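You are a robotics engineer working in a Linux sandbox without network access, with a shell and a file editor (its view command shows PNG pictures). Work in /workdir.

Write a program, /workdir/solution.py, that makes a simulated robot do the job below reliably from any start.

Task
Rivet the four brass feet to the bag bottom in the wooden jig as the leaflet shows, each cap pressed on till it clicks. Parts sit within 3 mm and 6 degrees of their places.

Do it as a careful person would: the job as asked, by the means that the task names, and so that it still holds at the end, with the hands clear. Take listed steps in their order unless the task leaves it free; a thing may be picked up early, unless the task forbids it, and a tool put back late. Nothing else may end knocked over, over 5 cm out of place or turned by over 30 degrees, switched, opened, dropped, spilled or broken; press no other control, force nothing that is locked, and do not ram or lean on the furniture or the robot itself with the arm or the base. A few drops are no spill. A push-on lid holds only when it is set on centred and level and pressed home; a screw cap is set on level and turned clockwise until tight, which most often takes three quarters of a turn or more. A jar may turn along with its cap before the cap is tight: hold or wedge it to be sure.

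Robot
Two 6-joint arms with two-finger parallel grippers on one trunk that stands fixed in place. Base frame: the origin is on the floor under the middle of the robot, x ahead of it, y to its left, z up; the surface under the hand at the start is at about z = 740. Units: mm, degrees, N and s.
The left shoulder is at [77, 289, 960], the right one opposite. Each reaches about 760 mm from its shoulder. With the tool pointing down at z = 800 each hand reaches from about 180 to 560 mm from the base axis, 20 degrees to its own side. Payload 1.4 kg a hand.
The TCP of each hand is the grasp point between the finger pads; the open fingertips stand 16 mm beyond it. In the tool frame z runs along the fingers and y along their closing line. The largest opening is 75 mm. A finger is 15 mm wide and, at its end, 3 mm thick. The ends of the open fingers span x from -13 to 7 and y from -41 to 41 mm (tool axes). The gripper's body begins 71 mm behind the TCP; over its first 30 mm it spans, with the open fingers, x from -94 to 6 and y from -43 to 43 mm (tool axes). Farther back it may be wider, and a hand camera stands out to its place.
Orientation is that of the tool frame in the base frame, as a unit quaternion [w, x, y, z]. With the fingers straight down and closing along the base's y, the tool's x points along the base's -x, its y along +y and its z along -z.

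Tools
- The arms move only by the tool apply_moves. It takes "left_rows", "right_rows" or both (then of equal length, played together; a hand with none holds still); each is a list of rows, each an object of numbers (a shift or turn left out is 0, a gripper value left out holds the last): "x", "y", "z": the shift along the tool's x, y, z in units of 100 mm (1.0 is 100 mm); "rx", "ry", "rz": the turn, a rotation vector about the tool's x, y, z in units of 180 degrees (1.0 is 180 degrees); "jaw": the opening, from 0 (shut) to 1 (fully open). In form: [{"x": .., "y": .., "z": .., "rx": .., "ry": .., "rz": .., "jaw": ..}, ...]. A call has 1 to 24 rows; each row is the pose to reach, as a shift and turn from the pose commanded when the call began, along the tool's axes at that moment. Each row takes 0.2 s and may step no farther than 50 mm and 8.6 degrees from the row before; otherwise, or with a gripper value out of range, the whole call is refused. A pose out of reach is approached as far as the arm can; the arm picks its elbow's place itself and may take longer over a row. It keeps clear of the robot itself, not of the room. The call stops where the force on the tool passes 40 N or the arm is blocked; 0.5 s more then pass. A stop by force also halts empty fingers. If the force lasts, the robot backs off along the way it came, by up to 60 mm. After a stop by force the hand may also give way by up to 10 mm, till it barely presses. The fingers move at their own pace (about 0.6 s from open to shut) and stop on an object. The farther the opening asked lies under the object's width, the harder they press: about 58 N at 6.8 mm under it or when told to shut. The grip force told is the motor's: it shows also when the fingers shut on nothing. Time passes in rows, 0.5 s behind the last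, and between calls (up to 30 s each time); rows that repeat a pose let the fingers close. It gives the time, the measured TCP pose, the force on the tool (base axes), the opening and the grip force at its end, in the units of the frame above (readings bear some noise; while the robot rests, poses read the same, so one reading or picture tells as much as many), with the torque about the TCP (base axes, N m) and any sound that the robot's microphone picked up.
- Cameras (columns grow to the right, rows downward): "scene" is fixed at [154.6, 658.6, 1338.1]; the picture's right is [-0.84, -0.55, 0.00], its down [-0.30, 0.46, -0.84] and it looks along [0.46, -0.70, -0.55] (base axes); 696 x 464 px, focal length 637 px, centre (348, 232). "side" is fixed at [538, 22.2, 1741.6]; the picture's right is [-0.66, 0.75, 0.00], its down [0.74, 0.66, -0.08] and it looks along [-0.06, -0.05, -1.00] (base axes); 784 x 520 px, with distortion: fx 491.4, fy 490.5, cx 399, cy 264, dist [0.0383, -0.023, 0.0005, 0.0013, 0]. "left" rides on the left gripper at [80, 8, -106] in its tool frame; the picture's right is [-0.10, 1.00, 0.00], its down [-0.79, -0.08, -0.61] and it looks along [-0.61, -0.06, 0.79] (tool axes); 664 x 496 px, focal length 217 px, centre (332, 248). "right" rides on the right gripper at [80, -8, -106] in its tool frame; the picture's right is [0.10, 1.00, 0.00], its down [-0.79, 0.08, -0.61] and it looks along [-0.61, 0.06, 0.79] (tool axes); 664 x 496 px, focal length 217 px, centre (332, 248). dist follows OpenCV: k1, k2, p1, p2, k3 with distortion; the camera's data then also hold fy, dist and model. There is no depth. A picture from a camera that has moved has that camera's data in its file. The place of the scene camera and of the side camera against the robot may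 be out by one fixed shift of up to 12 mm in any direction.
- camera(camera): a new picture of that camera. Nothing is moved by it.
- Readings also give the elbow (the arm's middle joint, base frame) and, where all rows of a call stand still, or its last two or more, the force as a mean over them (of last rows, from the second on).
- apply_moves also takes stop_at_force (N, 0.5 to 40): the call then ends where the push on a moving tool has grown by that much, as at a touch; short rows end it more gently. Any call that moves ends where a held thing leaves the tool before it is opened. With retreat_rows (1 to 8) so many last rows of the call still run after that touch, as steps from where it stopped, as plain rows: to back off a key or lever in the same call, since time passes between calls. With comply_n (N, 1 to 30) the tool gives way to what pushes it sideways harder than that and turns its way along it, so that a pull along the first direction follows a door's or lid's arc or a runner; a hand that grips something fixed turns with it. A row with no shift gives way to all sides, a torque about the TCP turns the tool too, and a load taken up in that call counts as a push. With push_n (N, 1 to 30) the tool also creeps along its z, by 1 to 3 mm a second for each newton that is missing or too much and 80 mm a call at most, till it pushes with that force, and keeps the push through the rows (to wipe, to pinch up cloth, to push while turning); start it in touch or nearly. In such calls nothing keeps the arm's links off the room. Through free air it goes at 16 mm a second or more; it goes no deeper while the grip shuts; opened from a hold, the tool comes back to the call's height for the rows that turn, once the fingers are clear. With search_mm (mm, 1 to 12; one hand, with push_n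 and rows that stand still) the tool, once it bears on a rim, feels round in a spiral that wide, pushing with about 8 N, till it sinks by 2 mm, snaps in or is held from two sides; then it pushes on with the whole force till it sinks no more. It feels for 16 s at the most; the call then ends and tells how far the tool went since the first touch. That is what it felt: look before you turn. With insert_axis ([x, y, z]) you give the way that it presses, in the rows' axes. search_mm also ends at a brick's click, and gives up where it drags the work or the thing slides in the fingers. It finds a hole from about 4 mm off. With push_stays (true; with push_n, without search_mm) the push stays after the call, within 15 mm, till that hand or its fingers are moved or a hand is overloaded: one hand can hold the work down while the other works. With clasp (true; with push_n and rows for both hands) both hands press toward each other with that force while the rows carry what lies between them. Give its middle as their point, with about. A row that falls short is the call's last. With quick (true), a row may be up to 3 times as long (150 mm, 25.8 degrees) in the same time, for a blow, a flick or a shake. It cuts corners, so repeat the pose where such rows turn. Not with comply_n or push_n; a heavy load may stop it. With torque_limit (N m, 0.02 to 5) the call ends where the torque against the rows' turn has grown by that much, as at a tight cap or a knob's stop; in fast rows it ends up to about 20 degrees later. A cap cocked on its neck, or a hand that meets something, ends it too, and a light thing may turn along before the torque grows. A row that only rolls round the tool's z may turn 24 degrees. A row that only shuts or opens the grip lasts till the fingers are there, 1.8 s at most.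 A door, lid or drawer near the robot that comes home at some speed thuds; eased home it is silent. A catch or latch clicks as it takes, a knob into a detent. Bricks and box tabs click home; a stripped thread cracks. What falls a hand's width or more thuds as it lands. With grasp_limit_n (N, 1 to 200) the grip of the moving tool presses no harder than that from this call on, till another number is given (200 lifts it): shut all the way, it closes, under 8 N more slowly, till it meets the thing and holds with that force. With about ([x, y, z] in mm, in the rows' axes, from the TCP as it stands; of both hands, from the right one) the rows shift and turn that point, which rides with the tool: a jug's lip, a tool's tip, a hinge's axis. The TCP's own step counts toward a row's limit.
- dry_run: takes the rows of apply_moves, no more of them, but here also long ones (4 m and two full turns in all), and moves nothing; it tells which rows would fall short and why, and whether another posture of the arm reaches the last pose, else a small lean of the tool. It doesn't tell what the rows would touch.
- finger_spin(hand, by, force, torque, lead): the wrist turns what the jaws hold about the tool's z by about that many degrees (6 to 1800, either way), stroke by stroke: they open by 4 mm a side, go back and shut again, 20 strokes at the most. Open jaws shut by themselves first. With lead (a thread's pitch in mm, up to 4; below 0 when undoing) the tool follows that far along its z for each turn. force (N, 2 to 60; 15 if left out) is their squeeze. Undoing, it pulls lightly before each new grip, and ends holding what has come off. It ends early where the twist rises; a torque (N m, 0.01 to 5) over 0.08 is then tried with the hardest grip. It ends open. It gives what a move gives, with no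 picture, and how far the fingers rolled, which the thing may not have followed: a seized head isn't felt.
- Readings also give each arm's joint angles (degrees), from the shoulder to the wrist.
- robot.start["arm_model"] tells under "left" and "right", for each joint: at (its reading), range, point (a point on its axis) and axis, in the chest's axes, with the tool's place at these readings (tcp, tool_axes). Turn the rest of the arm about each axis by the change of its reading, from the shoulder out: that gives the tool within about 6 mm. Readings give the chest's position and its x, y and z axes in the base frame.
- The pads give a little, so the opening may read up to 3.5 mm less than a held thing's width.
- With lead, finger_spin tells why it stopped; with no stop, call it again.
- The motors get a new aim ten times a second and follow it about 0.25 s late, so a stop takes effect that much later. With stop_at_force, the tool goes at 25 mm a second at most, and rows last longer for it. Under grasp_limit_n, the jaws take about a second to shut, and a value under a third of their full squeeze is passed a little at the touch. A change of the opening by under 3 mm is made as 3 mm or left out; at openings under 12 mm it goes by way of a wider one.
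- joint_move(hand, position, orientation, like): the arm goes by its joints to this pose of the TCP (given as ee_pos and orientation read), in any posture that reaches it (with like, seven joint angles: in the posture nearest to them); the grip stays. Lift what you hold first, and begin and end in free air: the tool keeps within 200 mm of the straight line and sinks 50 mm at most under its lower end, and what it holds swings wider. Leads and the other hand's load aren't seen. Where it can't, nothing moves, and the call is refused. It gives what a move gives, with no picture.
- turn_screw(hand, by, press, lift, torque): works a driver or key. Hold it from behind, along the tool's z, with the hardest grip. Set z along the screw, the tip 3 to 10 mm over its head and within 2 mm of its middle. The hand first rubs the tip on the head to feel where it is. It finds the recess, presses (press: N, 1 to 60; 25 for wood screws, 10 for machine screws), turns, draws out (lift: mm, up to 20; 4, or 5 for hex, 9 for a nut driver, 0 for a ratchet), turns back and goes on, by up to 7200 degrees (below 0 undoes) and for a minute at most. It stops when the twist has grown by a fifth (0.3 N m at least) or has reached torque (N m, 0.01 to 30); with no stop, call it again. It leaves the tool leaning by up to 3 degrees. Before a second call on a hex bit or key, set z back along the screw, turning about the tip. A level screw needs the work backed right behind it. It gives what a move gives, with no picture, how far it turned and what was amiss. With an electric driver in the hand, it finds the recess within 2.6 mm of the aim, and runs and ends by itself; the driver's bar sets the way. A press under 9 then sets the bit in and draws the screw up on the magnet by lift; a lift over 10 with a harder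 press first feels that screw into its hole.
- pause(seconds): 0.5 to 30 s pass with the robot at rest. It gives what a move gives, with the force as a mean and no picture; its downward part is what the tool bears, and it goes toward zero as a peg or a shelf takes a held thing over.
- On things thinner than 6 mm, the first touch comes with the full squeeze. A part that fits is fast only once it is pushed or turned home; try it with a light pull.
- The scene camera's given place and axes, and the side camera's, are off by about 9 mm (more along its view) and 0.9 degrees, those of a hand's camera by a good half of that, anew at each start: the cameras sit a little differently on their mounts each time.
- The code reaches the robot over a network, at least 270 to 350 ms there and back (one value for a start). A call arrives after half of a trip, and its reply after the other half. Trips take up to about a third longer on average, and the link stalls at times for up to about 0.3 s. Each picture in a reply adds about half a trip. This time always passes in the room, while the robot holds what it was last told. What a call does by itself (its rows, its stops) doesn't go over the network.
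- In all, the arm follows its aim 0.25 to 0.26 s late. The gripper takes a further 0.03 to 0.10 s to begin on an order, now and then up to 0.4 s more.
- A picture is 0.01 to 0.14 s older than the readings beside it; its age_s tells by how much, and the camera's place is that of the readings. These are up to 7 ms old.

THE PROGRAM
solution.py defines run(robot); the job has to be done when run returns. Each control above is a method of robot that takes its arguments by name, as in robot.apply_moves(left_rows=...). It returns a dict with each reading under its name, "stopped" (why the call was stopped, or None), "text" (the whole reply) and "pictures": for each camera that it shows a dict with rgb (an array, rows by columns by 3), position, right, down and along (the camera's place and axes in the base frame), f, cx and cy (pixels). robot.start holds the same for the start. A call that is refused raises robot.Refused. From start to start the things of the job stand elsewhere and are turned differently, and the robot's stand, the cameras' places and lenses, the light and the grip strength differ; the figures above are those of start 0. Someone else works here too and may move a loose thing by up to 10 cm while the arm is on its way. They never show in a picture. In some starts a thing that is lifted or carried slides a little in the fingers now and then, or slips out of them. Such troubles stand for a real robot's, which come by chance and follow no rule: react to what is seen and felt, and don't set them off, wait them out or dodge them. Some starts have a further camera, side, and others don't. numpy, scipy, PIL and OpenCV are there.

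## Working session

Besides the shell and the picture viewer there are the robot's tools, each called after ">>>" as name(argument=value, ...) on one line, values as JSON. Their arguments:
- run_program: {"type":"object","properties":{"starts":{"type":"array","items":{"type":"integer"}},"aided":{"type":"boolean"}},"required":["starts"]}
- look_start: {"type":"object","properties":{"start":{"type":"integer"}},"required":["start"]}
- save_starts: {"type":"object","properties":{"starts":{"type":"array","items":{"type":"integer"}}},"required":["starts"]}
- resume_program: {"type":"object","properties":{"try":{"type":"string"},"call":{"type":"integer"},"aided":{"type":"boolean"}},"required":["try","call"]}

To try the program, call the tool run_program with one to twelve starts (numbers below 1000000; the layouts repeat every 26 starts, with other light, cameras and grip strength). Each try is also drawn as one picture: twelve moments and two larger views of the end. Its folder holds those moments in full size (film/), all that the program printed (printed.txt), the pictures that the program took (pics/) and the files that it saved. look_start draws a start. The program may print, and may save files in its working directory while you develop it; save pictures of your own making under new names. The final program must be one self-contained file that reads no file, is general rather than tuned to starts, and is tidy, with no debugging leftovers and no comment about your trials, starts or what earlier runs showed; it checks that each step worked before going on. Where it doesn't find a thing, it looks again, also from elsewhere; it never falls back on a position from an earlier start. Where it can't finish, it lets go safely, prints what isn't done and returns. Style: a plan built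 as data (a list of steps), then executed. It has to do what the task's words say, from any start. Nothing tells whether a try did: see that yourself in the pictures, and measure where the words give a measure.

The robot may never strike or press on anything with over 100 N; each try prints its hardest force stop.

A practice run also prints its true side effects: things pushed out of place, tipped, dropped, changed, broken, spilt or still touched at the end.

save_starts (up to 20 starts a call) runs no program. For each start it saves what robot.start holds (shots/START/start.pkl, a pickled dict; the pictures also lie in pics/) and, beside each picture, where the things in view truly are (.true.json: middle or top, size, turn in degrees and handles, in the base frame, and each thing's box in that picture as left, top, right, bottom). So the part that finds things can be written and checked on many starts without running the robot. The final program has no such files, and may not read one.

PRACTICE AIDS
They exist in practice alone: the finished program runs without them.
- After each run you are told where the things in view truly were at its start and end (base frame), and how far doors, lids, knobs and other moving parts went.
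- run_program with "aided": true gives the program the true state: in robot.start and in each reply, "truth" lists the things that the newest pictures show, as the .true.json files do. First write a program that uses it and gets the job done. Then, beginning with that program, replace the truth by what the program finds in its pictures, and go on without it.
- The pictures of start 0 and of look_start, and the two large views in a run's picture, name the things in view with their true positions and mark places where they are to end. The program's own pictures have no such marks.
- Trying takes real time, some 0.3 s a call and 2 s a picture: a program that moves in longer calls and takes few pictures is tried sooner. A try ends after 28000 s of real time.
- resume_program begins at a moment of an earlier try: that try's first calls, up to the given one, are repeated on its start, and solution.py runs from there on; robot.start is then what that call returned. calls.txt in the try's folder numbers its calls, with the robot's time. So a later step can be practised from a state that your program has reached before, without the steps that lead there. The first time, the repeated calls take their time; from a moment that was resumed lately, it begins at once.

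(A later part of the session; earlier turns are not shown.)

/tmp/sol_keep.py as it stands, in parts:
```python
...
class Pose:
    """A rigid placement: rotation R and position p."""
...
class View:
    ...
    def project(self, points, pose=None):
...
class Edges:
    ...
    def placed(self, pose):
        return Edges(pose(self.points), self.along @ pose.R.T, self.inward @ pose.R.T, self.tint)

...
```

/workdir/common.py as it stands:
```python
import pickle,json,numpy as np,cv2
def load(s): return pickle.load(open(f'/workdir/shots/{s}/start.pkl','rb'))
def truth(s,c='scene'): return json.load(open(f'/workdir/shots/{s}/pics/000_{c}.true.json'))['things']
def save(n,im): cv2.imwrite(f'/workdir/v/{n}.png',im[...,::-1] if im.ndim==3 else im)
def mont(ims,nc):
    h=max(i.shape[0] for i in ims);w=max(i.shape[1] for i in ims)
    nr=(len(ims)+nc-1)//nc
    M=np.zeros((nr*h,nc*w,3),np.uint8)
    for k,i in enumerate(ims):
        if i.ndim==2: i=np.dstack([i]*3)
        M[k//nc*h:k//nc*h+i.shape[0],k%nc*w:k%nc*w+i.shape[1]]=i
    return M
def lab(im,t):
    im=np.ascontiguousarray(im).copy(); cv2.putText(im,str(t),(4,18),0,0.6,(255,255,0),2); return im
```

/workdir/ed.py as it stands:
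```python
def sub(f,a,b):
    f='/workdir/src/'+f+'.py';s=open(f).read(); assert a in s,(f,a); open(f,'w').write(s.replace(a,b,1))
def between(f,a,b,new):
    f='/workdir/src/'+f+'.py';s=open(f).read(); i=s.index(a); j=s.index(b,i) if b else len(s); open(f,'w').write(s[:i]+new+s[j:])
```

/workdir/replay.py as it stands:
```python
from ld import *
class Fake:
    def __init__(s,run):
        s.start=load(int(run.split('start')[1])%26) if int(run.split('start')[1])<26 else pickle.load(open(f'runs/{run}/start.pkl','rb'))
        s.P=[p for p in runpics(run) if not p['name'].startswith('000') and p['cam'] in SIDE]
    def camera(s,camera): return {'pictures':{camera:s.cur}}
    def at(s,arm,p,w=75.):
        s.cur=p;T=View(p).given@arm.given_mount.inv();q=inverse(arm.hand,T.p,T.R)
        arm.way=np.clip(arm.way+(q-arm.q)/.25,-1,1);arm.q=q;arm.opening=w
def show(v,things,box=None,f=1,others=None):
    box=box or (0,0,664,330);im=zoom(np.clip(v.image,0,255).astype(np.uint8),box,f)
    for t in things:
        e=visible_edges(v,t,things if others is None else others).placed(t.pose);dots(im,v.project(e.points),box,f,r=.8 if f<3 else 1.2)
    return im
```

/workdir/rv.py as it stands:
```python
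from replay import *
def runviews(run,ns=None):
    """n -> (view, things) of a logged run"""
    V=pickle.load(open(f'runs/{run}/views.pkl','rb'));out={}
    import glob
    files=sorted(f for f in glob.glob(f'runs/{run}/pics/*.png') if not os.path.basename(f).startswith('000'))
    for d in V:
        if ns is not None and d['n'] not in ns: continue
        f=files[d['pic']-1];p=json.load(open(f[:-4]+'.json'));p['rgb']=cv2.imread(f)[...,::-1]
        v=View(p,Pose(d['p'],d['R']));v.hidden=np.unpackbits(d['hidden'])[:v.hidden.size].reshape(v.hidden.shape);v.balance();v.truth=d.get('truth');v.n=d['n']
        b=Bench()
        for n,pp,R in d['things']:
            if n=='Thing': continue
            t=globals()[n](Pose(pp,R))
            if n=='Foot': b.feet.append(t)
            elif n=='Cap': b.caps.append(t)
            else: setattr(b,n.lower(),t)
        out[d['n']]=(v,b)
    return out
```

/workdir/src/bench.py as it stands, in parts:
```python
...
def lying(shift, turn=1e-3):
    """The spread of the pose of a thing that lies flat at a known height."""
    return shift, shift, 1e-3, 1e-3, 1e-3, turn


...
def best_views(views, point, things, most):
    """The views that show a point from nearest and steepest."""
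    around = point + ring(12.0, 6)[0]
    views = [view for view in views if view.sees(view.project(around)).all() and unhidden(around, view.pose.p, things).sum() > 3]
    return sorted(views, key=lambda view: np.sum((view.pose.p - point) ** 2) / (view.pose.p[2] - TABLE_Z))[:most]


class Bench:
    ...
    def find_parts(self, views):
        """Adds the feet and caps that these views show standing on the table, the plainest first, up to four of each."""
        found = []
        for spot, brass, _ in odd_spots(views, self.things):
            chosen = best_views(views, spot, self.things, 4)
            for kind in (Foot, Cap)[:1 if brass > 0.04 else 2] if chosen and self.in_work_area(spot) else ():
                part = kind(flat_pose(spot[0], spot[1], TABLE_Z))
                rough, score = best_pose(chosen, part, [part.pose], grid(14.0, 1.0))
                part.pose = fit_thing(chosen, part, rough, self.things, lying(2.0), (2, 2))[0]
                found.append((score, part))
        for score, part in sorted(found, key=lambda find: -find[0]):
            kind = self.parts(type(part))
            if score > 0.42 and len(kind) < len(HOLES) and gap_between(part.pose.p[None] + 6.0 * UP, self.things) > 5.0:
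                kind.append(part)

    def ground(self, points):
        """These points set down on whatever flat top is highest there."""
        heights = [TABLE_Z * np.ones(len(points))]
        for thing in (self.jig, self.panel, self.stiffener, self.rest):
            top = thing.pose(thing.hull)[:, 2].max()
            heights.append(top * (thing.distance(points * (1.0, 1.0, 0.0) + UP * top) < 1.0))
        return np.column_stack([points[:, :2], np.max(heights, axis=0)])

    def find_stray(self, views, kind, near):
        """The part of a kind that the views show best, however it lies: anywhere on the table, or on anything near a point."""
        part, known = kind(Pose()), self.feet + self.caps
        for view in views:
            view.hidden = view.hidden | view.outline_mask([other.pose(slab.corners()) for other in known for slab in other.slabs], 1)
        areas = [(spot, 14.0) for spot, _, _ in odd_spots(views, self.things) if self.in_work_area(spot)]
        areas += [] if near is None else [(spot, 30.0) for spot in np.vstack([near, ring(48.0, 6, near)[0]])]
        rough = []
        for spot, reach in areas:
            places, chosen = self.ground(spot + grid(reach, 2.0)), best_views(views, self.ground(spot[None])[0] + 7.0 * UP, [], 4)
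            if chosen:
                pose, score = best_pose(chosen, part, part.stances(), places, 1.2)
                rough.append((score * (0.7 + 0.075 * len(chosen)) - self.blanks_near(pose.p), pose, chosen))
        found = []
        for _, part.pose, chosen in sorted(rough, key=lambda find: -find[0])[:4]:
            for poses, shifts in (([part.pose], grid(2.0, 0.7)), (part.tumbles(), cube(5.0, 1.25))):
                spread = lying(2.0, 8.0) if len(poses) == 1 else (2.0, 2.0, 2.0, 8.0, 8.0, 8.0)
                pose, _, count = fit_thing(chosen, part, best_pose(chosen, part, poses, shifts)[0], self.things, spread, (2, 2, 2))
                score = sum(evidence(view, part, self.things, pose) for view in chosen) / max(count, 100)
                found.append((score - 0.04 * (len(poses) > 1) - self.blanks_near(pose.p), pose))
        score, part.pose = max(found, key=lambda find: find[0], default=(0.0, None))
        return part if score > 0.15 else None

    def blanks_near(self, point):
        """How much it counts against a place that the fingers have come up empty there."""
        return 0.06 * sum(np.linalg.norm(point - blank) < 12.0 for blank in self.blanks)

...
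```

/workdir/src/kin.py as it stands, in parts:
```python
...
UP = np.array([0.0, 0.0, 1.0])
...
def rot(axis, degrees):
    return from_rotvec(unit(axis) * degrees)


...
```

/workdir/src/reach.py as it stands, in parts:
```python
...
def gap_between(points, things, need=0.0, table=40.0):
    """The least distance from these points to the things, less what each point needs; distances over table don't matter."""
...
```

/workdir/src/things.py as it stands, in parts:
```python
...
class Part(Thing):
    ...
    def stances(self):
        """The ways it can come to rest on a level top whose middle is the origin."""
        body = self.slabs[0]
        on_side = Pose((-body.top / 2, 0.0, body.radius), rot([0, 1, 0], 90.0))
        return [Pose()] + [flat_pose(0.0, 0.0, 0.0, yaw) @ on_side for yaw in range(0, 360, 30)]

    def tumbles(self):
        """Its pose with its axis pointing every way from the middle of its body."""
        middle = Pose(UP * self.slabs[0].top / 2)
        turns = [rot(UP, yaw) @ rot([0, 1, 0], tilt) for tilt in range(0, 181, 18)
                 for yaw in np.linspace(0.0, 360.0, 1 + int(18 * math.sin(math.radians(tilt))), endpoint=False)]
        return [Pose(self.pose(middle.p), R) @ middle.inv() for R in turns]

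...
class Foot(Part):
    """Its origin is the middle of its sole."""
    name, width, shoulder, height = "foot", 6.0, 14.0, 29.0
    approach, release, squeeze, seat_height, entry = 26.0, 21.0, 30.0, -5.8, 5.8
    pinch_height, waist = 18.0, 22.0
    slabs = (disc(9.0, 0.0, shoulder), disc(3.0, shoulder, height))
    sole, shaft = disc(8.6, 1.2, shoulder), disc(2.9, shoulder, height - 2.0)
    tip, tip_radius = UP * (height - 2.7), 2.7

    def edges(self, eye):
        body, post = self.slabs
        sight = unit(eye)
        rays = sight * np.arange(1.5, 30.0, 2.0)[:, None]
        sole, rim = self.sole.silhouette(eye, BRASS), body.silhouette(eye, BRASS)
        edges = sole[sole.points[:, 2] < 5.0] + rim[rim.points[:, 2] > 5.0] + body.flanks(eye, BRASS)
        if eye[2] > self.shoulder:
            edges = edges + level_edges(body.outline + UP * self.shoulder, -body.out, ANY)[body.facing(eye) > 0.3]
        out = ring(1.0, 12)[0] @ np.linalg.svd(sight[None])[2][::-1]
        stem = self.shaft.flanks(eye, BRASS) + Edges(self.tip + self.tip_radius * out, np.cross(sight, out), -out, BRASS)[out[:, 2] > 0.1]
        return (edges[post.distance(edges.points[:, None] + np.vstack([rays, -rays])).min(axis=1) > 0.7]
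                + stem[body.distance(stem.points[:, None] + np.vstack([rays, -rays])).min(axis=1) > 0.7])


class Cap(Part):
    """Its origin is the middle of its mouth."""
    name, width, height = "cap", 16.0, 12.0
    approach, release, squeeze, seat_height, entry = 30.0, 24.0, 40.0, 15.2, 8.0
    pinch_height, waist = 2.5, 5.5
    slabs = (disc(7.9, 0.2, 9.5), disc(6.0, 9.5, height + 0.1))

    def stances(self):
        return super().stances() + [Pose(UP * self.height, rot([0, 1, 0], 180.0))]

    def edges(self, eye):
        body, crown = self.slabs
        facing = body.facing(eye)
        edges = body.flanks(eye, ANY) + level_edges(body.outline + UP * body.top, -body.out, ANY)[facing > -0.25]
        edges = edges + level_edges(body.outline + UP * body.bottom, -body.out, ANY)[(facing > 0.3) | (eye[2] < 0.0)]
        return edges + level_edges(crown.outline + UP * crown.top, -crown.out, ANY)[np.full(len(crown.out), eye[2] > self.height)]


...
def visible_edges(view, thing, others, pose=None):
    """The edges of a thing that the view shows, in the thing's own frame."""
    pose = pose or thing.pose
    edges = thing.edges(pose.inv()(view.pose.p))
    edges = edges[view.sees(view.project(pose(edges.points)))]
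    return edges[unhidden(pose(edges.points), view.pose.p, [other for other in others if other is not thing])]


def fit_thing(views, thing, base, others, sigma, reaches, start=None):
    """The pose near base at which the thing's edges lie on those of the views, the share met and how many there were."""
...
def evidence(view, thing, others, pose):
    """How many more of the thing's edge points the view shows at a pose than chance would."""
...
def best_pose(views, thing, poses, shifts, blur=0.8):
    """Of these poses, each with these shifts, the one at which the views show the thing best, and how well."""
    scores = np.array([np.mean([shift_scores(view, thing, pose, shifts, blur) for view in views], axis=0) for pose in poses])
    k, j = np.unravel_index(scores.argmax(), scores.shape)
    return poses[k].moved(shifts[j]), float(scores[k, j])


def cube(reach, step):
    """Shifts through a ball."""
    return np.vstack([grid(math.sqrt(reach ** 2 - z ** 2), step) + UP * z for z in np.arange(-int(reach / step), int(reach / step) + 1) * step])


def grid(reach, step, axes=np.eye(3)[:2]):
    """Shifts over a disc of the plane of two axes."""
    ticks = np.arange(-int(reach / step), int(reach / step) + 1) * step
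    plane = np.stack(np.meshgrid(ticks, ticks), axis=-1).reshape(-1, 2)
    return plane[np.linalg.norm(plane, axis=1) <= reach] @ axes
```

```bash
cd /workdir; cat src/job.py src/devlog.py
```

```text
class Job:
    """The steps of the job.  Each raises Trouble unless it has seen that it worked, and may be begun again."""

    def __init__(self, robot):
        self.arms = [Arm(robot, hand) for hand in SIDE]
        self.bench = Bench()
        self.seated, self.missed_at, self.clicks_before = [], None, 0

    def turn_to(self, arm):
        """Gets the other arm out of this one's way."""
        for other in self.arms:
            if other is not arm:
                park(other, self.bench.things)

    def tour(self, arm, stops):
        """Views from this arm; each stop is a target, a distance, a swing and a lean."""
        self.turn_to(arm)
        return [view for stop in stops for view in look_at(self.bench, arm, *stop)]

    def look_round(self, point):
        """Views of a point and what lies round it."""
        arm = min(self.arms, key=lambda arm: np.linalg.norm(point - arm_base(arm.hand)) + 0.1 * np.linalg.norm(point - arm.tool.p))
        return self.tour(arm, [((*point[:2], REST_Z), *stop) for stop in ((290, 0, 10), (210, 45, 15), (210, -45, 15), (220, 0, 35))])

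    def look_all_over(self):
        return [view for arm in self.arms for view in self.tour(
            arm, [((x, y * SIDE[arm.hand], TABLE_Z), 260, 0, lean) for x, lean in ((330, 0), (490, 10), (660, 30)) for y in (50, 210, 370)])]

    def find_jig(self):
        bench = self.bench
        for arm in self.arms:
            for y, distance, swing in ((30, 340, 0), (-40, 300, 30), (60, 380, -30)):
                near = np.array([480.0, y * SIDE[arm.hand], REST_Z])
                for view in self.tour(arm, [(near, distance, swing, 15)]):
                    bench.find_jig(view, near)
                    if bench.jig:
                        return bench.anchor(arm, view)
        raise Trouble("the jig is not to be seen")

    def survey(self):
        """Calibrates each arm on the jig and finds everything else."""
        bench, views, jig = self.bench, [], self.bench.jig.pose.p
        for arm in self.arms:
            side = SIDE[arm.hand]
            own = self.tour(arm, [(jig, 330, 0, 15), (jig, 270, 45, 5), (jig, 270, -45, 25), ((620, 260 * side, TABLE_Z), 300, 0, 25),
                                  ((340, 260 * side, TABLE_Z), 300, 0, 0), ((330, 0, TABLE_Z), 260, 0, 0),
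                                  (jig + (130, 0, 0), 230, 0, 30), (jig, 190, 20, 20)])
            bench.calibrate(arm, own)
            views += own
        for _ in range(2):
            bench.find_plates(views)
            if bench.rest:
                bench.find_scenery(views)
                bench.find_parts(views)
            if len(bench.feet + bench.caps) == 2 * len(HOLES):
                return
            views += self.look_all_over()
        if not bench.rest:
            raise Trouble("the red panel and the stiffener are not to be seen")

    def seek(self, kind):
        """Looks for the parts of a kind that are missing: first where one was last seen, then all over."""
        parts, views = self.bench.parts(kind), []
        for more_views in (lambda: [] if self.missed_at is None else self.look_round(self.missed_at), self.look_all_over):
            views += more_views() if len(parts) < len(HOLES) else []
            while views and len(parts) < len(HOLES) and (part := self.bench.find_stray(views, kind, self.missed_at)):
                parts.append(part)

    def loose(self, kind):
        """The parts of a kind that have yet to be seated; finds those that are missing and stands up those that lie."""
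        parts = self.bench.parts(kind)
        for _ in range(4):
            self.seek(kind)
            fallen = next((part for part in parts if not part.upright), None)
            if not fallen:
                break
            self.stage(fallen, self.seat_of(kind))
            self.forget(fallen)
        loose = [part for part in parts if part.upright and part not in self.seated]
        if not loose:
            raise Trouble(f"a {kind.name} is missing")
        return loose

    def forget(self, part):
        self.bench.parts(type(part)).remove(part)
        self.missed_at = part.pose.p

    def seat_of(self, kind, hole=None):
        return self.bench.jig.pose @ Pose(UP * kind.seat_height + (0.0 if hole is None else HOLES[hole]))

    def carry(self, thing, hold, seat, entry=0.0):
        """Takes a thing to a seat, or back again where it doesn't go in."""
        bench, arm = self.bench, hold.arm
        if not arm:
            raise Trouble(f"neither hand can take the {thing.name}")
        self.turn_to(arm)
        take(bench, thing, hold)
        origin = thing.pose
        lift(bench, arm)
        try:
            seat = put(bench, arm, seat, entry)
        except Trouble as trouble:
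            if not isinstance(trouble, Lost):
                put(bench, arm, origin)
                let_go(arm)
            raise
        let_go(arm)
        thing.pose = seat

    def stage(self, part, seat):
        """Sets a part down, as upright as the grip allows, at a free place from which it goes easily to its seat."""
        bench = self.bench
        hold = best_hold(self.arms, part, None, bench.things)
        if not hold.arm:
            raise Trouble(f"neither hand can take the {part.name}")
        tilted = rot([0, 1, 0], 0.0 if part.upright else tilt_left(hold.grip))
        stance = Pose(-UP * (part.hull @ tilted[2]).min(), tilted)
        others = [thing for thing in bench.things if thing is not part]
        spots = [flat_pose(x, y, TABLE_Z) for x in range(300, 581, 20) for y in range(-320, 321, 20)]
        spots = [spot for spot in spots if min(thing.distance(spot.p + 6.0 * UP) for thing in others) > 40.0 and bench.in_work_area(spot.p)]
        spots.sort(key=lambda spot: np.linalg.norm(spot.p - seat.p + (70.0, 0.0, 0.0)) + 0.3 * np.linalg.norm(spot.p - part.pose.p))
        for spot in spots:
            if best_turn(hold.arm, part, spot @ stance, hold.grip, part.release, others, 2.0)[0] < 3.0:
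                if best_hold(self.arms, type(part)(spot), seat if part.upright else None, others, 3.5).arm:
                    return self.carry(part, hold, spot @ stance)
        raise Trouble(f"there is no free place for the {part.name}")

    def fetch(self, parts, seat):
        """Takes the handiest of these parts to a seat; gives the part and the arm."""
        def handiest(goal, most):
            return min(((part, best_hold(self.arms, part, goal, self.bench.things, most)) for part in parts), key=lambda option: option[1].cost)

        part, hold = handiest(seat, 4.5)
        if not hold.arm:
            part = handiest(None, math.inf)[0]
            self.stage(part, seat)
            hold = best_hold(self.arms, part, seat, self.bench.things)
        self.carry(part, hold, seat, part.entry)
        return part, hold.arm

    def confirm(self, arm, thing, seat):
        inspect(self.bench, arm, thing)
        if not sits_at(thing, seat):
            raise Lost(thing)

    def seat_part(self, kind, hole):
        """Sees to it that a part sits at a hole, and gives the part."""
        seat, parts = self.seat_of(kind, hole), self.loose(kind)
        part = next((part for part in parts if sits_at(part, seat)), None)
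        if not part:
            part, arm = self.fetch([part for part in parts if np.linalg.norm(part.pose.p - seat.p) < 24.0] or parts, seat)
            self.confirm(arm, part, seat)
        part.pose = seat
        return part

    def seat_foot(self, hole):
        self.seated.append(self.seat_part(Foot, hole))

    def rivet(self, hole):
        cap = self.seat_part(Cap, hole)
        hold = best_press(self.arms, cap, self.bench.things)
        if not hold.arm:
            raise Trouble("neither hand can press the cap")
        self.turn_to(hold.arm)
        press_home(self.bench, cap, hold)
        if self.clicks() == self.clicks_before:
            self.confirm(hold.arm, cap, cap.pose)
            raise Trouble("the cap did not click")
        self.clicks_before = self.clicks()
        self.seated.append(cap)

    def clicks(self):
        return sum(arm.clicks for arm in self.arms)

    def bring_nearer(self, plate, seat):
        """Slides the rest, or perches the plate on the posts, so that a hand can take it by its middle."""
        bench = self.bench
        perch = bench.jig.pose @ PERCH
        relay = best_hold(self.arms, plate, perch, bench.things)
        if bench.rest.carries(plate):
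            slides = Slides(bench.rest, bench.things)
            found = slides.best_for(self.arms, plate, seat, min(relay.cost - 1.0, 14.0))
            if found:
                self.turn_to(found[1].arm)
                return slide(bench, slides, *found)
        caps = [cap for cap in bench.caps if cap.pose.p[0] > bench.jig.pose.p[0] and bench.rest.distance(cap.pose.p) < 220.0]
        if caps and not relay.arm:
            return self.stage(min(caps, key=lambda cap: bench.rest.distance(cap.pose.p)), self.seat_of(Cap))
        self.carry(plate, relay, perch)

    def lay_plate(self, name):
        plate = getattr(self.bench, name)
        seat = self.seat_of(plate)
        for _ in range(0 if sits_at(plate, seat) else 5):
            hold = best_hold(self.arms, plate, seat, self.bench.things, 6.0)
            if hold.arm:
                self.carry(plate, hold, seat, plate.entry)
                self.confirm(hold.arm, plate, seat)
                break
            self.bring_nearer(plate, seat)
        if not sits_at(plate, seat):
            raise Trouble(f"the {plate.name} is out of reach")
        self.seated.append(plate)
        plate.pose = min((seat.moved(turn=UP * turn) for turn in plate.turns), key=lambda pose: np.abs(pose.offset_to(plate.pose)).sum())
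        self.clicks_before = self.clicks()

    def return_rest(self):
        bench, rest = self.bench, self.bench.rest

        def astray():
            return np.linalg.norm(rest.home.offset_to(rest.pose)[[0, 1, 5]] * (1.0, 1.0, 1.7)) > 25.0

        if astray():
            slides = Slides(rest, bench.things)
            way = slides.way(slides.cell(rest.home, np.isfinite(slides.lengths)))
            hold = slides.best_drag(self.arms, way)
            if hold.arm and len(way) > 1:
                self.turn_to(hold.arm)
                slide(bench, slides, way, hold)
        if astray():
            raise Trouble("the rest is not back in its place")

    def check_work(self):
        """Looks at the finished bottom from both hands."""
        bench = self.bench
        for arm in self.arms:
            self.turn_to(arm)
            inspect(bench, arm, bench.stiffener)
            if sits_at(bench.stiffener, self.seat_of(Stiffener)):
                return
        raise Trouble("the bottom does not lie flat in the jig")

    def withdraw(self):
        for arm in self.arms:
            park(arm, self.bench.things)

    def recover(self, trouble):
        """Frees the hands, and looks for what was lost."""
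        bench = self.bench
        lost = [trouble.thing] if isinstance(trouble, Lost) else []
        for arm in self.arms:
            if arm.load and arm.load not in lost:
                lost.append(arm.load)
                arm.lower_to_touch()
            if arm.load:
                let_go(arm)
            if arm.tool.p[2] < TABLE_Z + 130.0:
                rise(arm, 20.0)
                arm.regain_aim()
        for thing in lost:
            if isinstance(thing, Part):
                self.forget(thing)
                bench.blanks.append(thing.pose.p)
            elif not bench.find_again(self.look_round(thing.pose.p), thing):
                bench.find_again(best_views(self.look_all_over(), thing.pose.p, [], 4), thing)


Step = namedtuple("Step", "goal action arguments")
PLAN = [
    Step("find the jig", Job.find_jig, ()),
    Step("find the parts", Job.survey, ()),
    *(Step(f"stand foot {hole + 1} in its pocket", Job.seat_foot, (hole,)) for hole in range(len(HOLES))),
    Step("lay the red panel on the feet", Job.lay_plate, ("panel",)),
    Step("lay the stiffener on the panel", Job.lay_plate, ("stiffener",)),
    Step("put the panel rest back", Job.return_rest, ()),
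    *(Step(f"press cap {hole + 1} on till it clicks", Job.rivet, (hole,)) for hole in range(len(HOLES))),
    Step("see that the bottom lies flat in the jig", Job.check_work, ()),
    Step("take the hands clear", Job.withdraw, ()),
]
TRIES = 6


def attempt(job, step, troubles):
    """Tries a step, recovering after each trouble; tells whether it got done."""
    for _ in range(TRIES):
        try:
            step.action(job, *step.arguments)
            return True
        except troubles as trouble:
            print(f"{step.goal}: {trouble}")
            try:
                job.recover(trouble)
            except troubles as further:
                print(f"recovering: {further}")
    return False


def run(robot):
    job, troubles = Job(robot), (Trouble, robot.Refused)
    for number, step in enumerate(PLAN):
        if not attempt(job, step, troubles):
            attempt(job, PLAN[-1], troubles)
            print("Not done:", "; ".join(step.goal for step in PLAN[number:-1]))
            return
    print("All four feet are riveted.")
import pickle, traceback, time as _time
np.set_printoptions(precision=2, suppress=True, linewidth=220)
_LOG = open('log.txt', 'w')
_S = dict(n=0, depth=0, view=None, bench=None, pic=0, job=None)
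def LOG(*a):
    print(' ' * _S['depth'] + ' '.join(str(x) for x in a), file=_LOG, flush=True)
def TRUTH():
    t = _S.get('truth')
    t = t.get('things', t) if isinstance(t, dict) else t or []
    LOG('TRUTH', [(x['name'][-9:], x['centre'], x.get('yaw'), x.get('tilt')) for x in t if any(w in x['name'] for w in ('foot', 'cap', 'bottom', 'rest'))])
def _overlay():
    v, b = _S['view'], _S['bench']
    if v is None: return
    _S['view'] = None
    im = cv2.resize(np.clip(v.image[:380], 0, 255).astype(np.uint8), None, fx=2, fy=2, interpolation=cv2.INTER_CUBIC)
    for t in b.things:
        if hasattr(t, 'edges'):
            for p in v.project(visible_edges(v, t, b.things).placed(t.pose).points):
                cv2.circle(im, (int((p[0] * 2 + .5) * 16), int((p[1] * 2 + .5) * 16)), 11, (0, 255, 0), -1, cv2.LINE_AA, 4)
    cv2.imwrite('o_%03d.jpg' % _S['n'], im[..., ::-1], [1, 88])
    _VIEWS.append(dict(truth=_S.get('truth'), n=_S['n'], pic=_S['pic'], p=v.pose.p, R=v.pose.R, hidden=np.packbits(v.hidden), things=[(type(t).__name__, t.pose.p.copy(), t.pose.R.copy()) for t in b.things]))
_VIEWS = []; _WR = []
class _Proxy:
    def __init__(s, r): s.r = r; s.start = r.start; s.Refused = r.Refused
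    def __getattr__(s, name):
        def call(**k):
            _overlay(); _S['n'] += 1
            rep = getattr(s.r, name)(**k)
            if name == 'camera':
                _S['pic'] += 1
                _S['truth'] = rep.get('truth')
            else:
                _WR.append((_S['n'], name, {a: b for a, b in k.items() if not a.endswith('rows')}, {a: b for a, b in rep.items() if a.startswith(('left_', 'right_'))}, [(a.hand, a.aim.p, a.aim.R) for a in _S['job'].arms], k.get('left_rows', [0])[-1], k.get('right_rows', [0])[-1]))
                h = 'left' if 'left_rows' in k else k.get('hand', 'right')
                o = {a: b for a, b in k.items() if not a.endswith('rows') and a not in ('hand', 'like', 'orientation')}
                extra = [x for x in rep['text'].split('\n') if not x.startswith(('left_', 'right_', 't:', 'chest', 'truth', 'left joints', 'right joints'))]
                _S['last'] = '#%d t%.0f F%s w%.1f g%.0f' % (_S['n'], rep['t'], np.array(rep[h + '_ft_force']).round(), rep[h + '_grip_width'], rep[h + '_grip_force'])
                if o or rep['stopped'] or extra: LOG('CALL', _S['last'], {a: (np.round(b, 2).tolist()) for a, b in o.items()}, extra, rep[h + '_ee_pos'])
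            return rep
        return call
def _wrap(owner, name, before=None, after=None):
    ns = owner if isinstance(owner, dict) else None
    f = ns[name] if ns else getattr(owner, name)
    def g(*a, **k):
        if before: LOG(before(*a, **k))
        _S['depth'] += 1 if before else 0
        try: r = f(*a, **k)
        except Trouble as e:
            LOG('!!', name, repr(e)); raise
        finally: _S['depth'] -= 1 if before else 0
        if after:
            t = after(r, *a, **k)
            if t: LOG(t)
        return r
    if ns: ns[name] = g
    else: setattr(owner, name, g)
def _tl(T): return 'lean%.0f roll%.0f yaw%.0f' % (math.degrees(math.asin(-T.R[2, 0])), math.degrees(math.asin(T.R[2, 1])), (T.yaw + 360) % 360 - 180)
def _look(r, b, arm, *a, **k):
    _S['view'], _S['bench'] = r, b
    return 'look #%d %s' % (_S['n'], 'anchored' if getattr(r, 'anchored', 0) else '')
_G = globals()
_wrap(Bench, 'look', None, _look)
_wrap(Bench, 'fit_camera', None, lambda r, b, v, *a: '  cam %s share %.2f n%d' % (r[0], r[2], r[3]))
_wrap(Arm, 'glide', None, lambda r, arm, goal, *a, **k: 'glide %s to %s err %s' % (_S['last'], goal.p.round(1), goal.offset_to(arm.tool)))
_wrap(Arm, 'play', None, lambda r, arm, *a, **k: 'push %s %s' % (_S['last'], arm.tool.p) if arm.force[2] > 7 else None)
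_wrap(_G, 'press_home', lambda b, cap, h: 'PRESS %s cost %.1f %s' % (h.arm.hand, h.cost, _tl(h.pose @ h.grip.inv())))
_wrap(Bench, 'find_stray', None, lambda r, *a: 'stray %s' % (r and (r.pose.p.round(1), r.pose.R[:, 2], round(r.tilt)),))
_wrap(_G, 'fit_thing', None, lambda r, views, thing, base, *a, **k: '  fit %s %s d%s share %.2f n%d' % (thing.name, r[0].p.round(1), thing.pose.offset_to(r[0]), r[1], r[2]) if len(views) <= 2 and _S['depth'] > 1 else None)
_wrap(_G, 'take', lambda b, thing, h: 'TAKE %s %s at %s cost %.1f %s grip %s q %s' % (h.arm.hand, thing.name, thing.pose.p.round(), h.cost, _tl(h.pose @ h.grip.inv()), h.grip.p.round(1), h.arm.joints(h.pose @ h.grip.inv()).round()))
_wrap(_G, 'put', lambda b, arm, seat, *a: 'PUT %s at %s' % (arm.load.name, seat.p.round(1)))
_wrap(_G, 'slide', lambda b, s, way, h: 'SLIDE to %s' % b.rest.home.offset_to(way[-1]).round())
_wrap(_G, 'see_load', None, lambda r, b, arm, *a: '  load at %s tilt %.1f grip %s' % (arm.load.pose.p.round(1), arm.load.tilt, arm.grip.p))
_wrap(Job, 'confirm', lambda j, arm, t, seat: 'confirm', lambda r, j, arm, t, seat: 'CONFIRMED %s %s tilt %.1f' % (t.name, t.pose.p - seat.p, t.tilt))
_wrap(Job, 'recover', lambda j, t: 'RECOVER #%d %r' % (_S['n'], t), lambda *a: TRUTH())
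_wrap(Job, 'loose', None, lambda r, j, k: 'loose %s' % [(p.pose.p.round().tolist(), round(p.tilt)) for p in r])
import sys as _sys, types as _types, base64 as _b64
_M = _sys.modules['solmod'] = _types.ModuleType('solmod')
for _k, _v in list(_G.items()):
    if isinstance(_v, type) and _v.__module__ == Pose.__module__ and _k != 'Pose' : _v.__module__ = 'solmod'; setattr(_M, _k, _v)
Pose.__module__ = 'solmod'; _M.Pose = Pose
def _save(j, s):
    keep = [(a.robot, a.reply) for a in j.arms]
    for a in j.arms: a.robot, a.reply = None, {k: v for k, v in a.reply.items() if k not in ('pictures', 'truth')}
    pickle.dump((j, PLAN.index(s)), open('state_%d.pkl' % _S['n'], 'wb'))
    for a, k in zip(j.arms, keep): a.robot, a.reply = k
def _begin(j, s, *a):
    _S['job'] = j; _S['step'] = s; _save(j, s)
    return '== %s #%d' % (s.goal, _S['n'])
_wrap(_G, 'attempt', _begin)
_wrap(Job, 'recover', None, lambda r, j, t: _save(j, _S['step']))
_run = run

def run(robot):
    pickle.dump(robot.start, open('start.pkl', 'wb'))
    t0 = _time.process_time()
    proxy = _Proxy(robot)
    if 'RESUME' in _G:
        job, first = pickle.loads(_b64.b64decode(RESUME))
        for a in job.arms: a.robot = proxy
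        _G['Job'] = lambda robot: job
        PLAN[:] = PLAN[first:] if not STEPS else PLAN[first:first + STEPS] + PLAN[-1:]
        _S['n'] = FIRST_CALL
    try: _run(proxy)
    except Exception:
        LOG(traceback.format_exc()); print(traceback.format_exc()[-300:])
    TRUTH(); _overlay(); pickle.dump(_VIEWS, open('views.pkl', 'wb')); pickle.dump(_WR, open('wrench.pkl', 'wb'))
    print('calls', _S['n'], 'cpu %.0f' % (_time.process_time() - t0))
```

```bash
cd /workdir; cat t43.py; cat ld.py; cat ed.py; cat mo.py
```

```text
from rv import *
import re,sys,time
def tr(v,b):
    t=v.truth;t=t.get('things',t) if isinstance(t,dict) else t
    return [(x['centre'],x['yaw'],x['tilt']) for x in t if 'foot' in x['name']]
def test(run,ns,near,kind=Foot,drop=None):
    V=runviews(run,set(ns));views=[V[n][0] for n in ns if n in V];b=V[max(V)][1]
    for p in list(b.parts(kind)):
        if drop is not None and np.linalg.norm(p.pose.p[:2]-drop)<15: b.parts(kind).remove(p)
    t0=time.time();r=b.find_stray(views,kind,np.array(near,float))
    print(run,list(V),'->',r and (r.pose(np.array([0,0,r.height/2])).round(1),r.pose.R[:,2].round(2),round(r.tilt)),'%.1fs'%(time.time()-t0));print('   ',tr(views[-1],b))
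if __name__=='__main__':
    test('020_start3',range(128,139),(490,140,760),drop=(484,125))
    test('020_start12',range(56,62),(550,-216,750),drop=(548,-216))
    test('020_start12',range(93,104),(550,-216,750),drop=(548,-216))
    test('021_start3',range(99,107),(560,190,740),drop=(610,274))
from dev import *
def srcs(names): return '\n\n'.join(open(f'/workdir/src/{n}.py').read() for n in names if os.path.exists(f'/workdir/src/{n}.py'))
MODS=['kin','vis','things','gripper','arm','bench','reach','holds','hands','job']
for _n in MODS:
    if os.path.exists(f'/workdir/src/{_n}.py'): exec(compile(open(f'/workdir/src/{_n}.py').read(),f'/workdir/src/{_n}.py','exec'))
def sub(f,a,b):
    f='/workdir/src/'+f+'.py';s=open(f).read(); assert a in s,(f,a); open(f,'w').write(s.replace(a,b,1))
def between(f,a,b,new):
    f='/workdir/src/'+f+'.py';s=open(f).read(); i=s.index(a); j=s.index(b,i) if b else len(s); open(f,'w').write(s[:i]+new+s[j:])
import sys,cv2,numpy as np
from common import mont,lab
# usage: mo.py run ncol scale box(x0,y0,x1,y1 in 2x px | all) n1 n2 ...
run,nc,sc,box=sys.argv[1],int(sys.argv[2]),float(sys.argv[3]),sys.argv[4]
ims=[]
for n in sys.argv[5:]:
    r=run
    if ':' in n: r,n=n.split(':');r=run.split('_')[0]+'_start'+r
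    im=cv2.imread(f'/workdir/runs/{r}/o_{int(n):03d}.jpg')
    if box!='all': b=list(map(int,box.split(',')));im=im[b[1]:b[3],b[0]:b[2]]
    ims.append(lab(cv2.resize(im,None,fx=sc,fy=sc,interpolation=cv2.INTER_AREA if sc<1 else cv2.INTER_CUBIC),n))
cv2.imwrite('/workdir/v/m.png',mont(ims,nc))
```

View /workdir/start0/pics/000_scene.png

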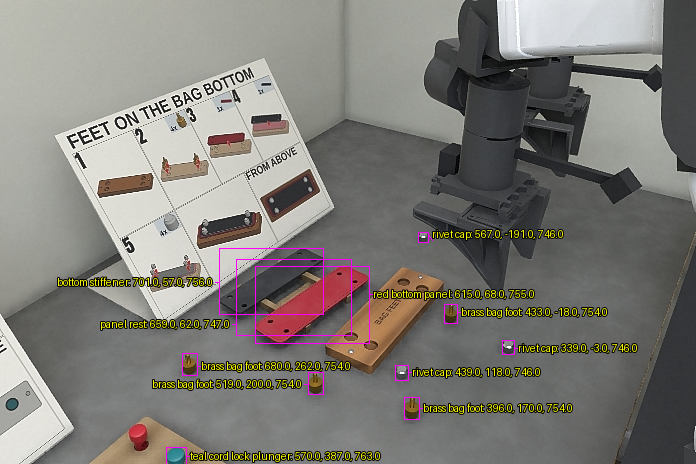

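```bash
cd /workdir; python - <<'P'
from ed import *
sub('things','''        turns = [rot(UP, yaw) @ rot([0, 1, 0], tilt) for tilt in range(0, 181, 18)''','''        turns = [rot(UP, yaw) @ rot([0, 1, 0], tilt) for tilt in range(0, self.most_tilt + 1, 18)''')
sub('things','''    pinch_height, waist = 18.0, 22.0''','''    pinch_height, waist, most_tilt = 18.0, 22.0, 90''')
sub('things','''    pinch_height, waist = 2.5, 5.5''','''    pinch_height, waist, most_tilt = 2.5, 5.5, 180''')
between('bench','''        found = []
        for _, part.pose, chosen in sorted(rough''','''    def blanks_near''','''        found = []
        for _, part.pose, chosen in sorted(rough, key=lambda find: -find[0])[:4]:
            searches = [([part.pose], grid(2.0, 0.7), lying(2.0, 8.0), 0.0)]
            if gap_between(part.pose(part.hull), self.things) < 6.0:
                searches.append((part.tumbles(), cube(6.0, 1.25), (2.0, 2.0, 2.0, 8.0, 8.0, 8.0), 0.04))
            for poses, shifts, spread, doubt in searches:
                pose, _, count = fit_thing(chosen, part, best_pose(chosen, part, poses, shifts)[0], self.things, spread, (2, 2, 2))
                score = sum(evidence(view, part, self.things, pose) for view in chosen) / max(count, 100)
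                found.append((score - doubt - self.blanks_near(pose.p), pose))
        score, part.pose = max(found, key=lambda find: find[0], default=(0.0, None))
        return part if score > 0.15 else None

''')
P
OMP_NUM_THREADS=1 python t43.py
```

```text
020_start3 [131, 133, 135, 137] -> (array([485.4, 124.1, 754.5]), array([-0., -0.,  1.]), 0) 4.9s
    [([492.0, 106.0, 749.0], -18.0, 90), ([569.0, 175.0, 754.0], 4.0, 0), ([475.0, -94.0, 764.0], -146.0, 0), ([576.0, 114.0, 754.0], 144.0, 0)]
020_start12 [59, 61] -> (array([ 544.3, -215.6,  767.9]), array([-0.3 ,  0.02,  0.95]), 18) 4.7s
    [([575.0, -273.0, 754.0], 49.0, 0), ([579.0, 176.0, 754.0], -79.0, 0), ([689.0, 74.0, 754.0], -19.0, 0), ([520.0, -194.0, 766.0], 3.0, 43)]
020_start12 [94, 96, 98, 100, 103] -> (array([ 543.3, -191.9,  765.3]), array([-0.4 ,  0.92, -0.02]), 91) 12.3s
    [([575.0, -273.0, 754.0], 49.0, 0), ([579.0, 176.0, 754.0], -79.0, 0), ([689.0, 74.0, 754.0], -19.0, 0), ([520.0, -170.0, 765.0], 21.0, 90)]
021_start3 [100, 102, 104, 106] -> (array([609.6, 274.1, 754.5]), array([-0.,  0.,  1.]), 0) 5.3s
    [([476.0, 55.0, 764.0], -119.0, 0), ([621.0, 259.0, 754.0], 13.0, 0), ([476.0, -94.0, 764.0], -148.0, 0), ([576.0, 114.0, 754.0], 144.0, 0)]
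```

```bash
cd /workdir; cat rv.py; cat > t44.py <<'P'
from rv import *
from common import mont,lab
V=runviews('020_start3',set(range(128,139)));views=[V[n][0] for n in sorted(V)];b=V[max(V)][1]
for p in list(b.feet):
    if np.linalg.norm(p.pose.p[:2]-(484,125))<15: b.feet.remove(p)
part=Foot(Pose());spot=np.array([484,122,747.])
chosen=best_views(views,spot,[],4);places=b.ground(spot+grid(20,1.))
res=[]
for st in part.stances():
    pose,score=best_pose(chosen,part,[st],places,1.2)
    p2,sh,count=fit_thing(chosen,part,best_pose(chosen,part,[pose],grid(2,.7))[0],b.things,lying(2.,8.),(2,2,2))
    ev=[evidence(v,part,b.things,p2) for v in chosen]
    print(pose.p.round(1),pose.R[:,2].round(2),round(score,2),round(sh,2),count,np.round(ev,1));res.append((score,p2))
ims=[]
for s,pose in [res[0],max(res[1:],key=lambda r:r[0])]:
  for v in chosen:
    c=v.project(spot[None])[0].astype(int);im=np.clip(v.image,0,255).astype(np.uint8)[c[1]-30:c[1]+30,c[0]-30:c[0]+30];im=cv2.resize(im,None,fx=5,fy=5,interpolation=cv2.INTER_CUBIC)
    for p in v.project(visible_edges(v,part,b.things,pose).placed(pose).points): cv2.circle(im,tuple(((p-c+30.5)*5).astype(int)),1,(0,255,0),-1)
    ims.append(im[...,::-1].copy())
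cv2.imwrite('v/m.png',mont(ims,len(chosen)))
P
OMP_NUM_THREADS=1 python t44.py
```

```text
from replay import *
def runviews(run,ns=None):
    """n -> (view, things) of a logged run"""
    V=pickle.load(open(f'runs/{run}/views.pkl','rb'));out={}
    import glob
    files=sorted(f for f in glob.glob(f'runs/{run}/pics/*.png') if not os.path.basename(f).startswith('000'))
    for d in V:
        if ns is not None and d['n'] not in ns: continue
        f=files[d['pic']-1];p=json.load(open(f[:-4]+'.json'));p['rgb']=cv2.imread(f)[...,::-1]
        v=View(p,Pose(d['p'],d['R']));v.hidden=np.unpackbits(d['hidden'])[:v.hidden.size].reshape(v.hidden.shape);v.balance();v.truth=d.get('truth');v.n=d['n']
        b=Bench()
        for n,pp,R in d['things']:
            if n=='Thing': continue
            t=globals()[n](Pose(pp,R))
            if n=='Foot': b.feet.append(t)
            elif n=='Cap': b.caps.append(t)
            else: setattr(b,n.lower(),t)
        out[d['n']]=(v,b)
    return out
[484. 127. 740.] [0. 0. 1.] 0.46 0.55 182 [ 4.1 20.2 15.6 17.2]
[475. 126. 749.] [1. 0. 0.] 0.22 0.41 217 [5.8 8.5 5.7 9.2]
[479.9 122.5 749. ] [0.87 0.5  0.  ] 0.23 0.27 242 [-1.7 -8.1  0.9 -1. ]
[480.5 119.9 749. ] [0.5  0.87 0.  ] 0.34 0.57 260 [ 9.5 16.9  6.9  6.8]
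[482. 119. 749.] [0. 1. 0.] 0.21 0.47 260 [ 8.6 15.5 13.6 11. ]
[484.5 121.9 749. ] [-0.5   0.87  0.  ] 0.09 0.36 254 [-5.6  5.  -2.2  0.1]
[496.1 120.5 749. ] [-0.87  0.5   0.  ] 0.24 0.32 249 [-13.8  -4.8   9.2  -2.4]
[493. 125. 749.] [-1.  0.  0.] 0.27 0.35 257 [7.2 8.2 4.9 7.6]
[493.1 130.5 749. ] [-0.87 -0.5   0.  ] 0.27 0.29 259 [-0.4 -6.6 -4.3 -3.2]
[488.5 132.1 749. ] [-0.5  -0.87  0.  ] 0.36 0.82 244 [35.1 30.7 30.3 29.1]
[483. 135. 749.] [-0. -1.  0.] 0.2 0.78 240 [35.  27.7 30.8 31.8]
[480.5 132.1 749. ] [ 0.5  -0.87  0.  ] 0.14 0.33 218 [-6.   9.1  2.4  5.5]
[479.9 128.5 749. ] [ 0.87 -0.5   0.  ] 0.19 0.43 210 [ 6.7 16.4 12.2 11.9]
```

View /workdir/v/m.png

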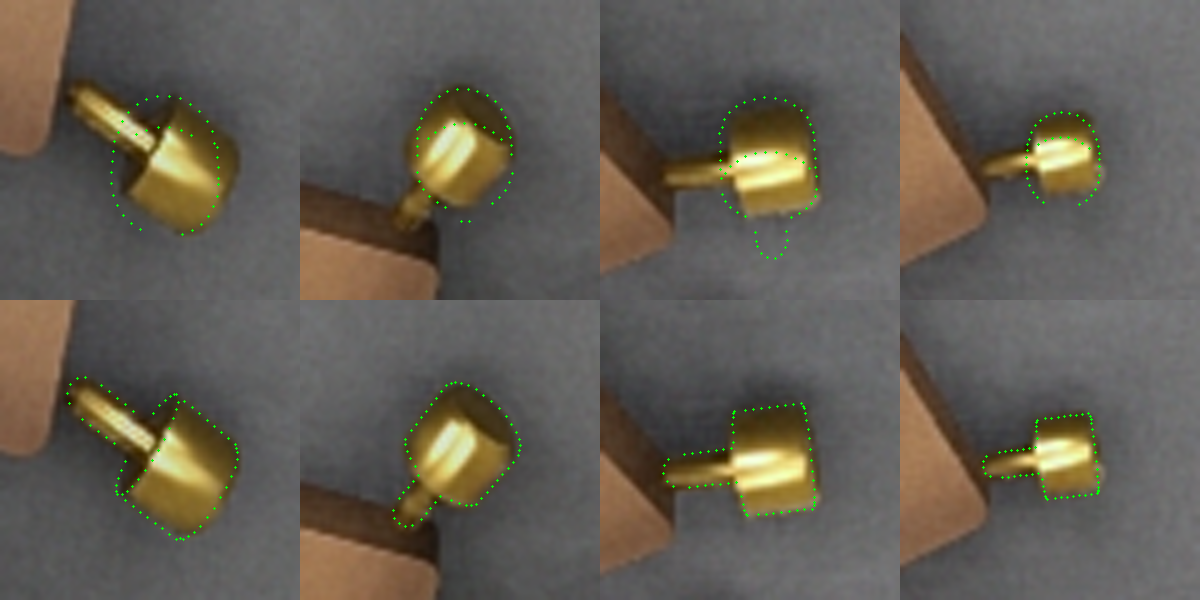

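```bash
cd /workdir; python - <<'P'
from ed import *
between('bench','''        rough = []
        for spot, reach in areas:''','''    def blanks_near''','''        rough = []
        for spot, reach in areas:
            places, chosen = self.ground(spot + grid(reach, 2.0)), best_views(views, self.ground(spot[None])[0] + 7.0 * UP, [], 4)
            if chosen:
                tries = sorted((best_pose(chosen, part, [stance], places, 1.2) for stance in part.stances()), key=lambda find: -find[1])
                rough.append((tries[0][1] * (0.7 + 0.075 * len(chosen)) - self.blanks_near(tries[0][0].p), tries[:4], chosen))
        found = []
        for _, tries, chosen in sorted(rough, key=lambda find: -find[0])[:4]:
            searches = [([pose], grid(2.0, 0.7), lying(2.0, 8.0), 0.0) for pose, _ in tries]
            if gap_between(tries[0][0](part.hull), self.things) < 6.0:
                searches.append((part.tumbles(tries[0][0]), cube(7.0, 1.25), (2.0, 2.0, 2.0, 8.0, 8.0, 8.0), 0.04))
            for poses, shifts, spread, doubt in searches:
                pose, _, count = fit_thing(chosen, part, best_pose(chosen, part, poses, shifts)[0], self.things, spread, (3, 2, 2))
                score = sum(evidence(view, part, self.things, pose) for view in chosen) / max(count, 100)
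                found.append((score - doubt - self.blanks_near(pose.p), pose))
        score, part.pose = max(found, key=lambda find: find[0], default=(0.0, None))
        return part if score > 0.15 else None

''')
sub('things','''    def tumbles(self):
        """Its pose with its axis pointing every way from the middle of its body."""''','''    def tumbles(self, pose):
        """A pose with its axis pointing every way from the middle of its body."""''')
sub('things','Pose(self.pose(middle.p), R)','Pose(pose(middle.p), R)')
P
OMP_NUM_THREADS=1 python t43.py; python mo.py 020_start12 2 0.6 all 59 61
```

```text
020_start3 [131, 133, 135, 137] -> (array([482.4, 119.3, 749. ]), array([-0.33, -0.94,  0.  ]), 90) 5.2s
    [([492.0, 106.0, 749.0], -18.0, 90), ([569.0, 175.0, 754.0], 4.0, 0), ([475.0, -94.0, 764.0], -146.0, 0), ([576.0, 114.0, 754.0], 144.0, 0)]
020_start12 [59, 61] -> (array([ 544.3, -215.6,  767.9]), array([-0.31,  0.02,  0.95]), 18) 5.6s
    [([575.0, -273.0, 754.0], 49.0, 0), ([579.0, 176.0, 754.0], -79.0, 0), ([689.0, 74.0, 754.0], -19.0, 0), ([520.0, -194.0, 766.0], 3.0, 43)]
020_start12 [94, 96, 98, 100, 103] -> (array([ 543.5, -191.7,  764.8]), array([-0.41,  0.91,  0.  ]), 90) 15.0s
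    [([575.0, -273.0, 754.0], 49.0, 0), ([579.0, 176.0, 754.0], -79.0, 0), ([689.0, 74.0, 754.0], -19.0, 0), ([520.0, -170.0, 765.0], 21.0, 90)]
021_start3 [100, 102, 104, 106] -> (array([609.6, 274.1, 754.5]), array([-0.,  0.,  1.]), 0) 5.2s
    [([476.0, 55.0, 764.0], -119.0, 0), ([621.0, 259.0, 754.0], 13.0, 0), ([476.0, -94.0, 764.0], -148.0, 0), ([576.0, 114.0, 754.0], 144.0, 0)]
```

View /workdir/v/m.png

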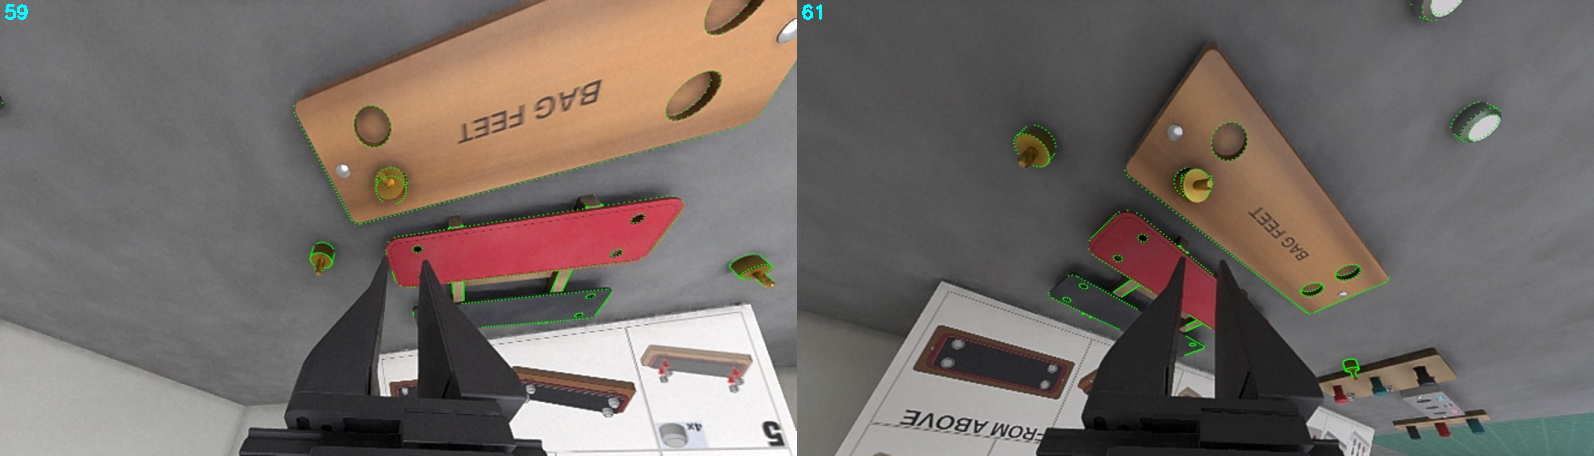

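```bash
cd /workdir; cat > t44.py <<'P'
from rv import *
from common import mont,lab
import time
V=runviews('020_start12',set(range(56,62)));views=[V[n][0] for n in sorted(V)];b=V[max(V)][1]
for p in list(b.feet):
    if np.linalg.norm(p.pose.p[:2]-(548,-216))<15: b.feet.remove(p)
part=Foot(Pose());spot=np.array([546,-216,760.])
chosen=views
res=[];t0=time.time()
for st in part.tumbles(Pose((546,-216,754))):
    pose,score=best_pose(chosen,part,[st],cube(7,1.25),1.2)
    p2,sh,count=fit_thing(chosen,part,pose,b.things,(2.,2,2,8,8,8),(3,2,2))
    ev=[evidence(v,part,b.things,p2) for v in chosen]
    res.append((sum(ev)/max(count,100),p2,score,sh,count,ev))
print(time.time()-t0)
res.sort(key=lambda r:-r[0])
rank=np.sort([r[2] for r in res])[::-1]
for r in res[:10]: print(round(r[0],2),r[1](UP*14.5).round(1),r[1].R[:,2].round(2),round(r[2],2),list(rank).index(r[2]),round(r[3],2),r[4],np.round(r[5]))
ims=[]
for s,pose,*_ in res[:2]:
  for v in chosen:
    c=v.project(spot[None])[0].astype(int);im=np.clip(v.image,0,255).astype(np.uint8)[c[1]-30:c[1]+30,c[0]-30:c[0]+30];im=cv2.resize(im,None,fx=5,fy=5,interpolation=cv2.INTER_CUBIC)
    for p in v.project(visible_edges(v,part,b.things,pose).placed(pose).points): cv2.circle(im,tuple(((p-c+30.5)*5).astype(int)),1,(0,255,0),-1)
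    ims.append(im[...,::-1].copy())
cv2.imwrite('v/m.png',mont(ims,4))
P
OMP_NUM_THREADS=1 python t44.py
```

```text
2.5887844562530518
0.28 [ 544.8 -215.5  766.6] [-0.53  0.18  0.83] 0.71 2 0.79 68 [17. 12.]
0.24 [ 545.6 -215.6  764.8] [-0.42 -0.41  0.81] 0.65 3 0.72 69 [ 7. 17.]
0.22 [ 545.2 -216.   764.8] [-0.74  0.11  0.66] 0.52 8 0.61 74 [ 9. 13.]
0.22 [ 544.5 -216.7  766. ] [-0.57 -0.15  0.81] 0.76 1 0.69 51 [11. 11.]
0.22 [ 544.3 -216.   766.6] [-0.75 -0.12  0.65] 0.53 7 0.66 80 [ 9. 12.]
0.19 [ 544.1 -215.5  768.3] [-0.29  0.02  0.96] 0.76 0 0.71 49 [11.  8.]
0.17 [ 545.4 -215.6  765.8] [-0.2  -0.26  0.94] 0.62 4 0.71 48 [ 6. 10.]
0.16 [ 545.1 -213.6  771.2] [-0.18  0.29  0.94] 0.59 6 0.47 79 [8. 8.]
0.13 [ 543.2 -212.1  770.8] [-0.36  0.44  0.83] 0.6 5 0.45 84 [6. 7.]
0.12 [ 546.8 -216.7  772.7] [ 0.04 -0.06  1.  ] 0.5 10 0.51 85 [5. 7.]
```

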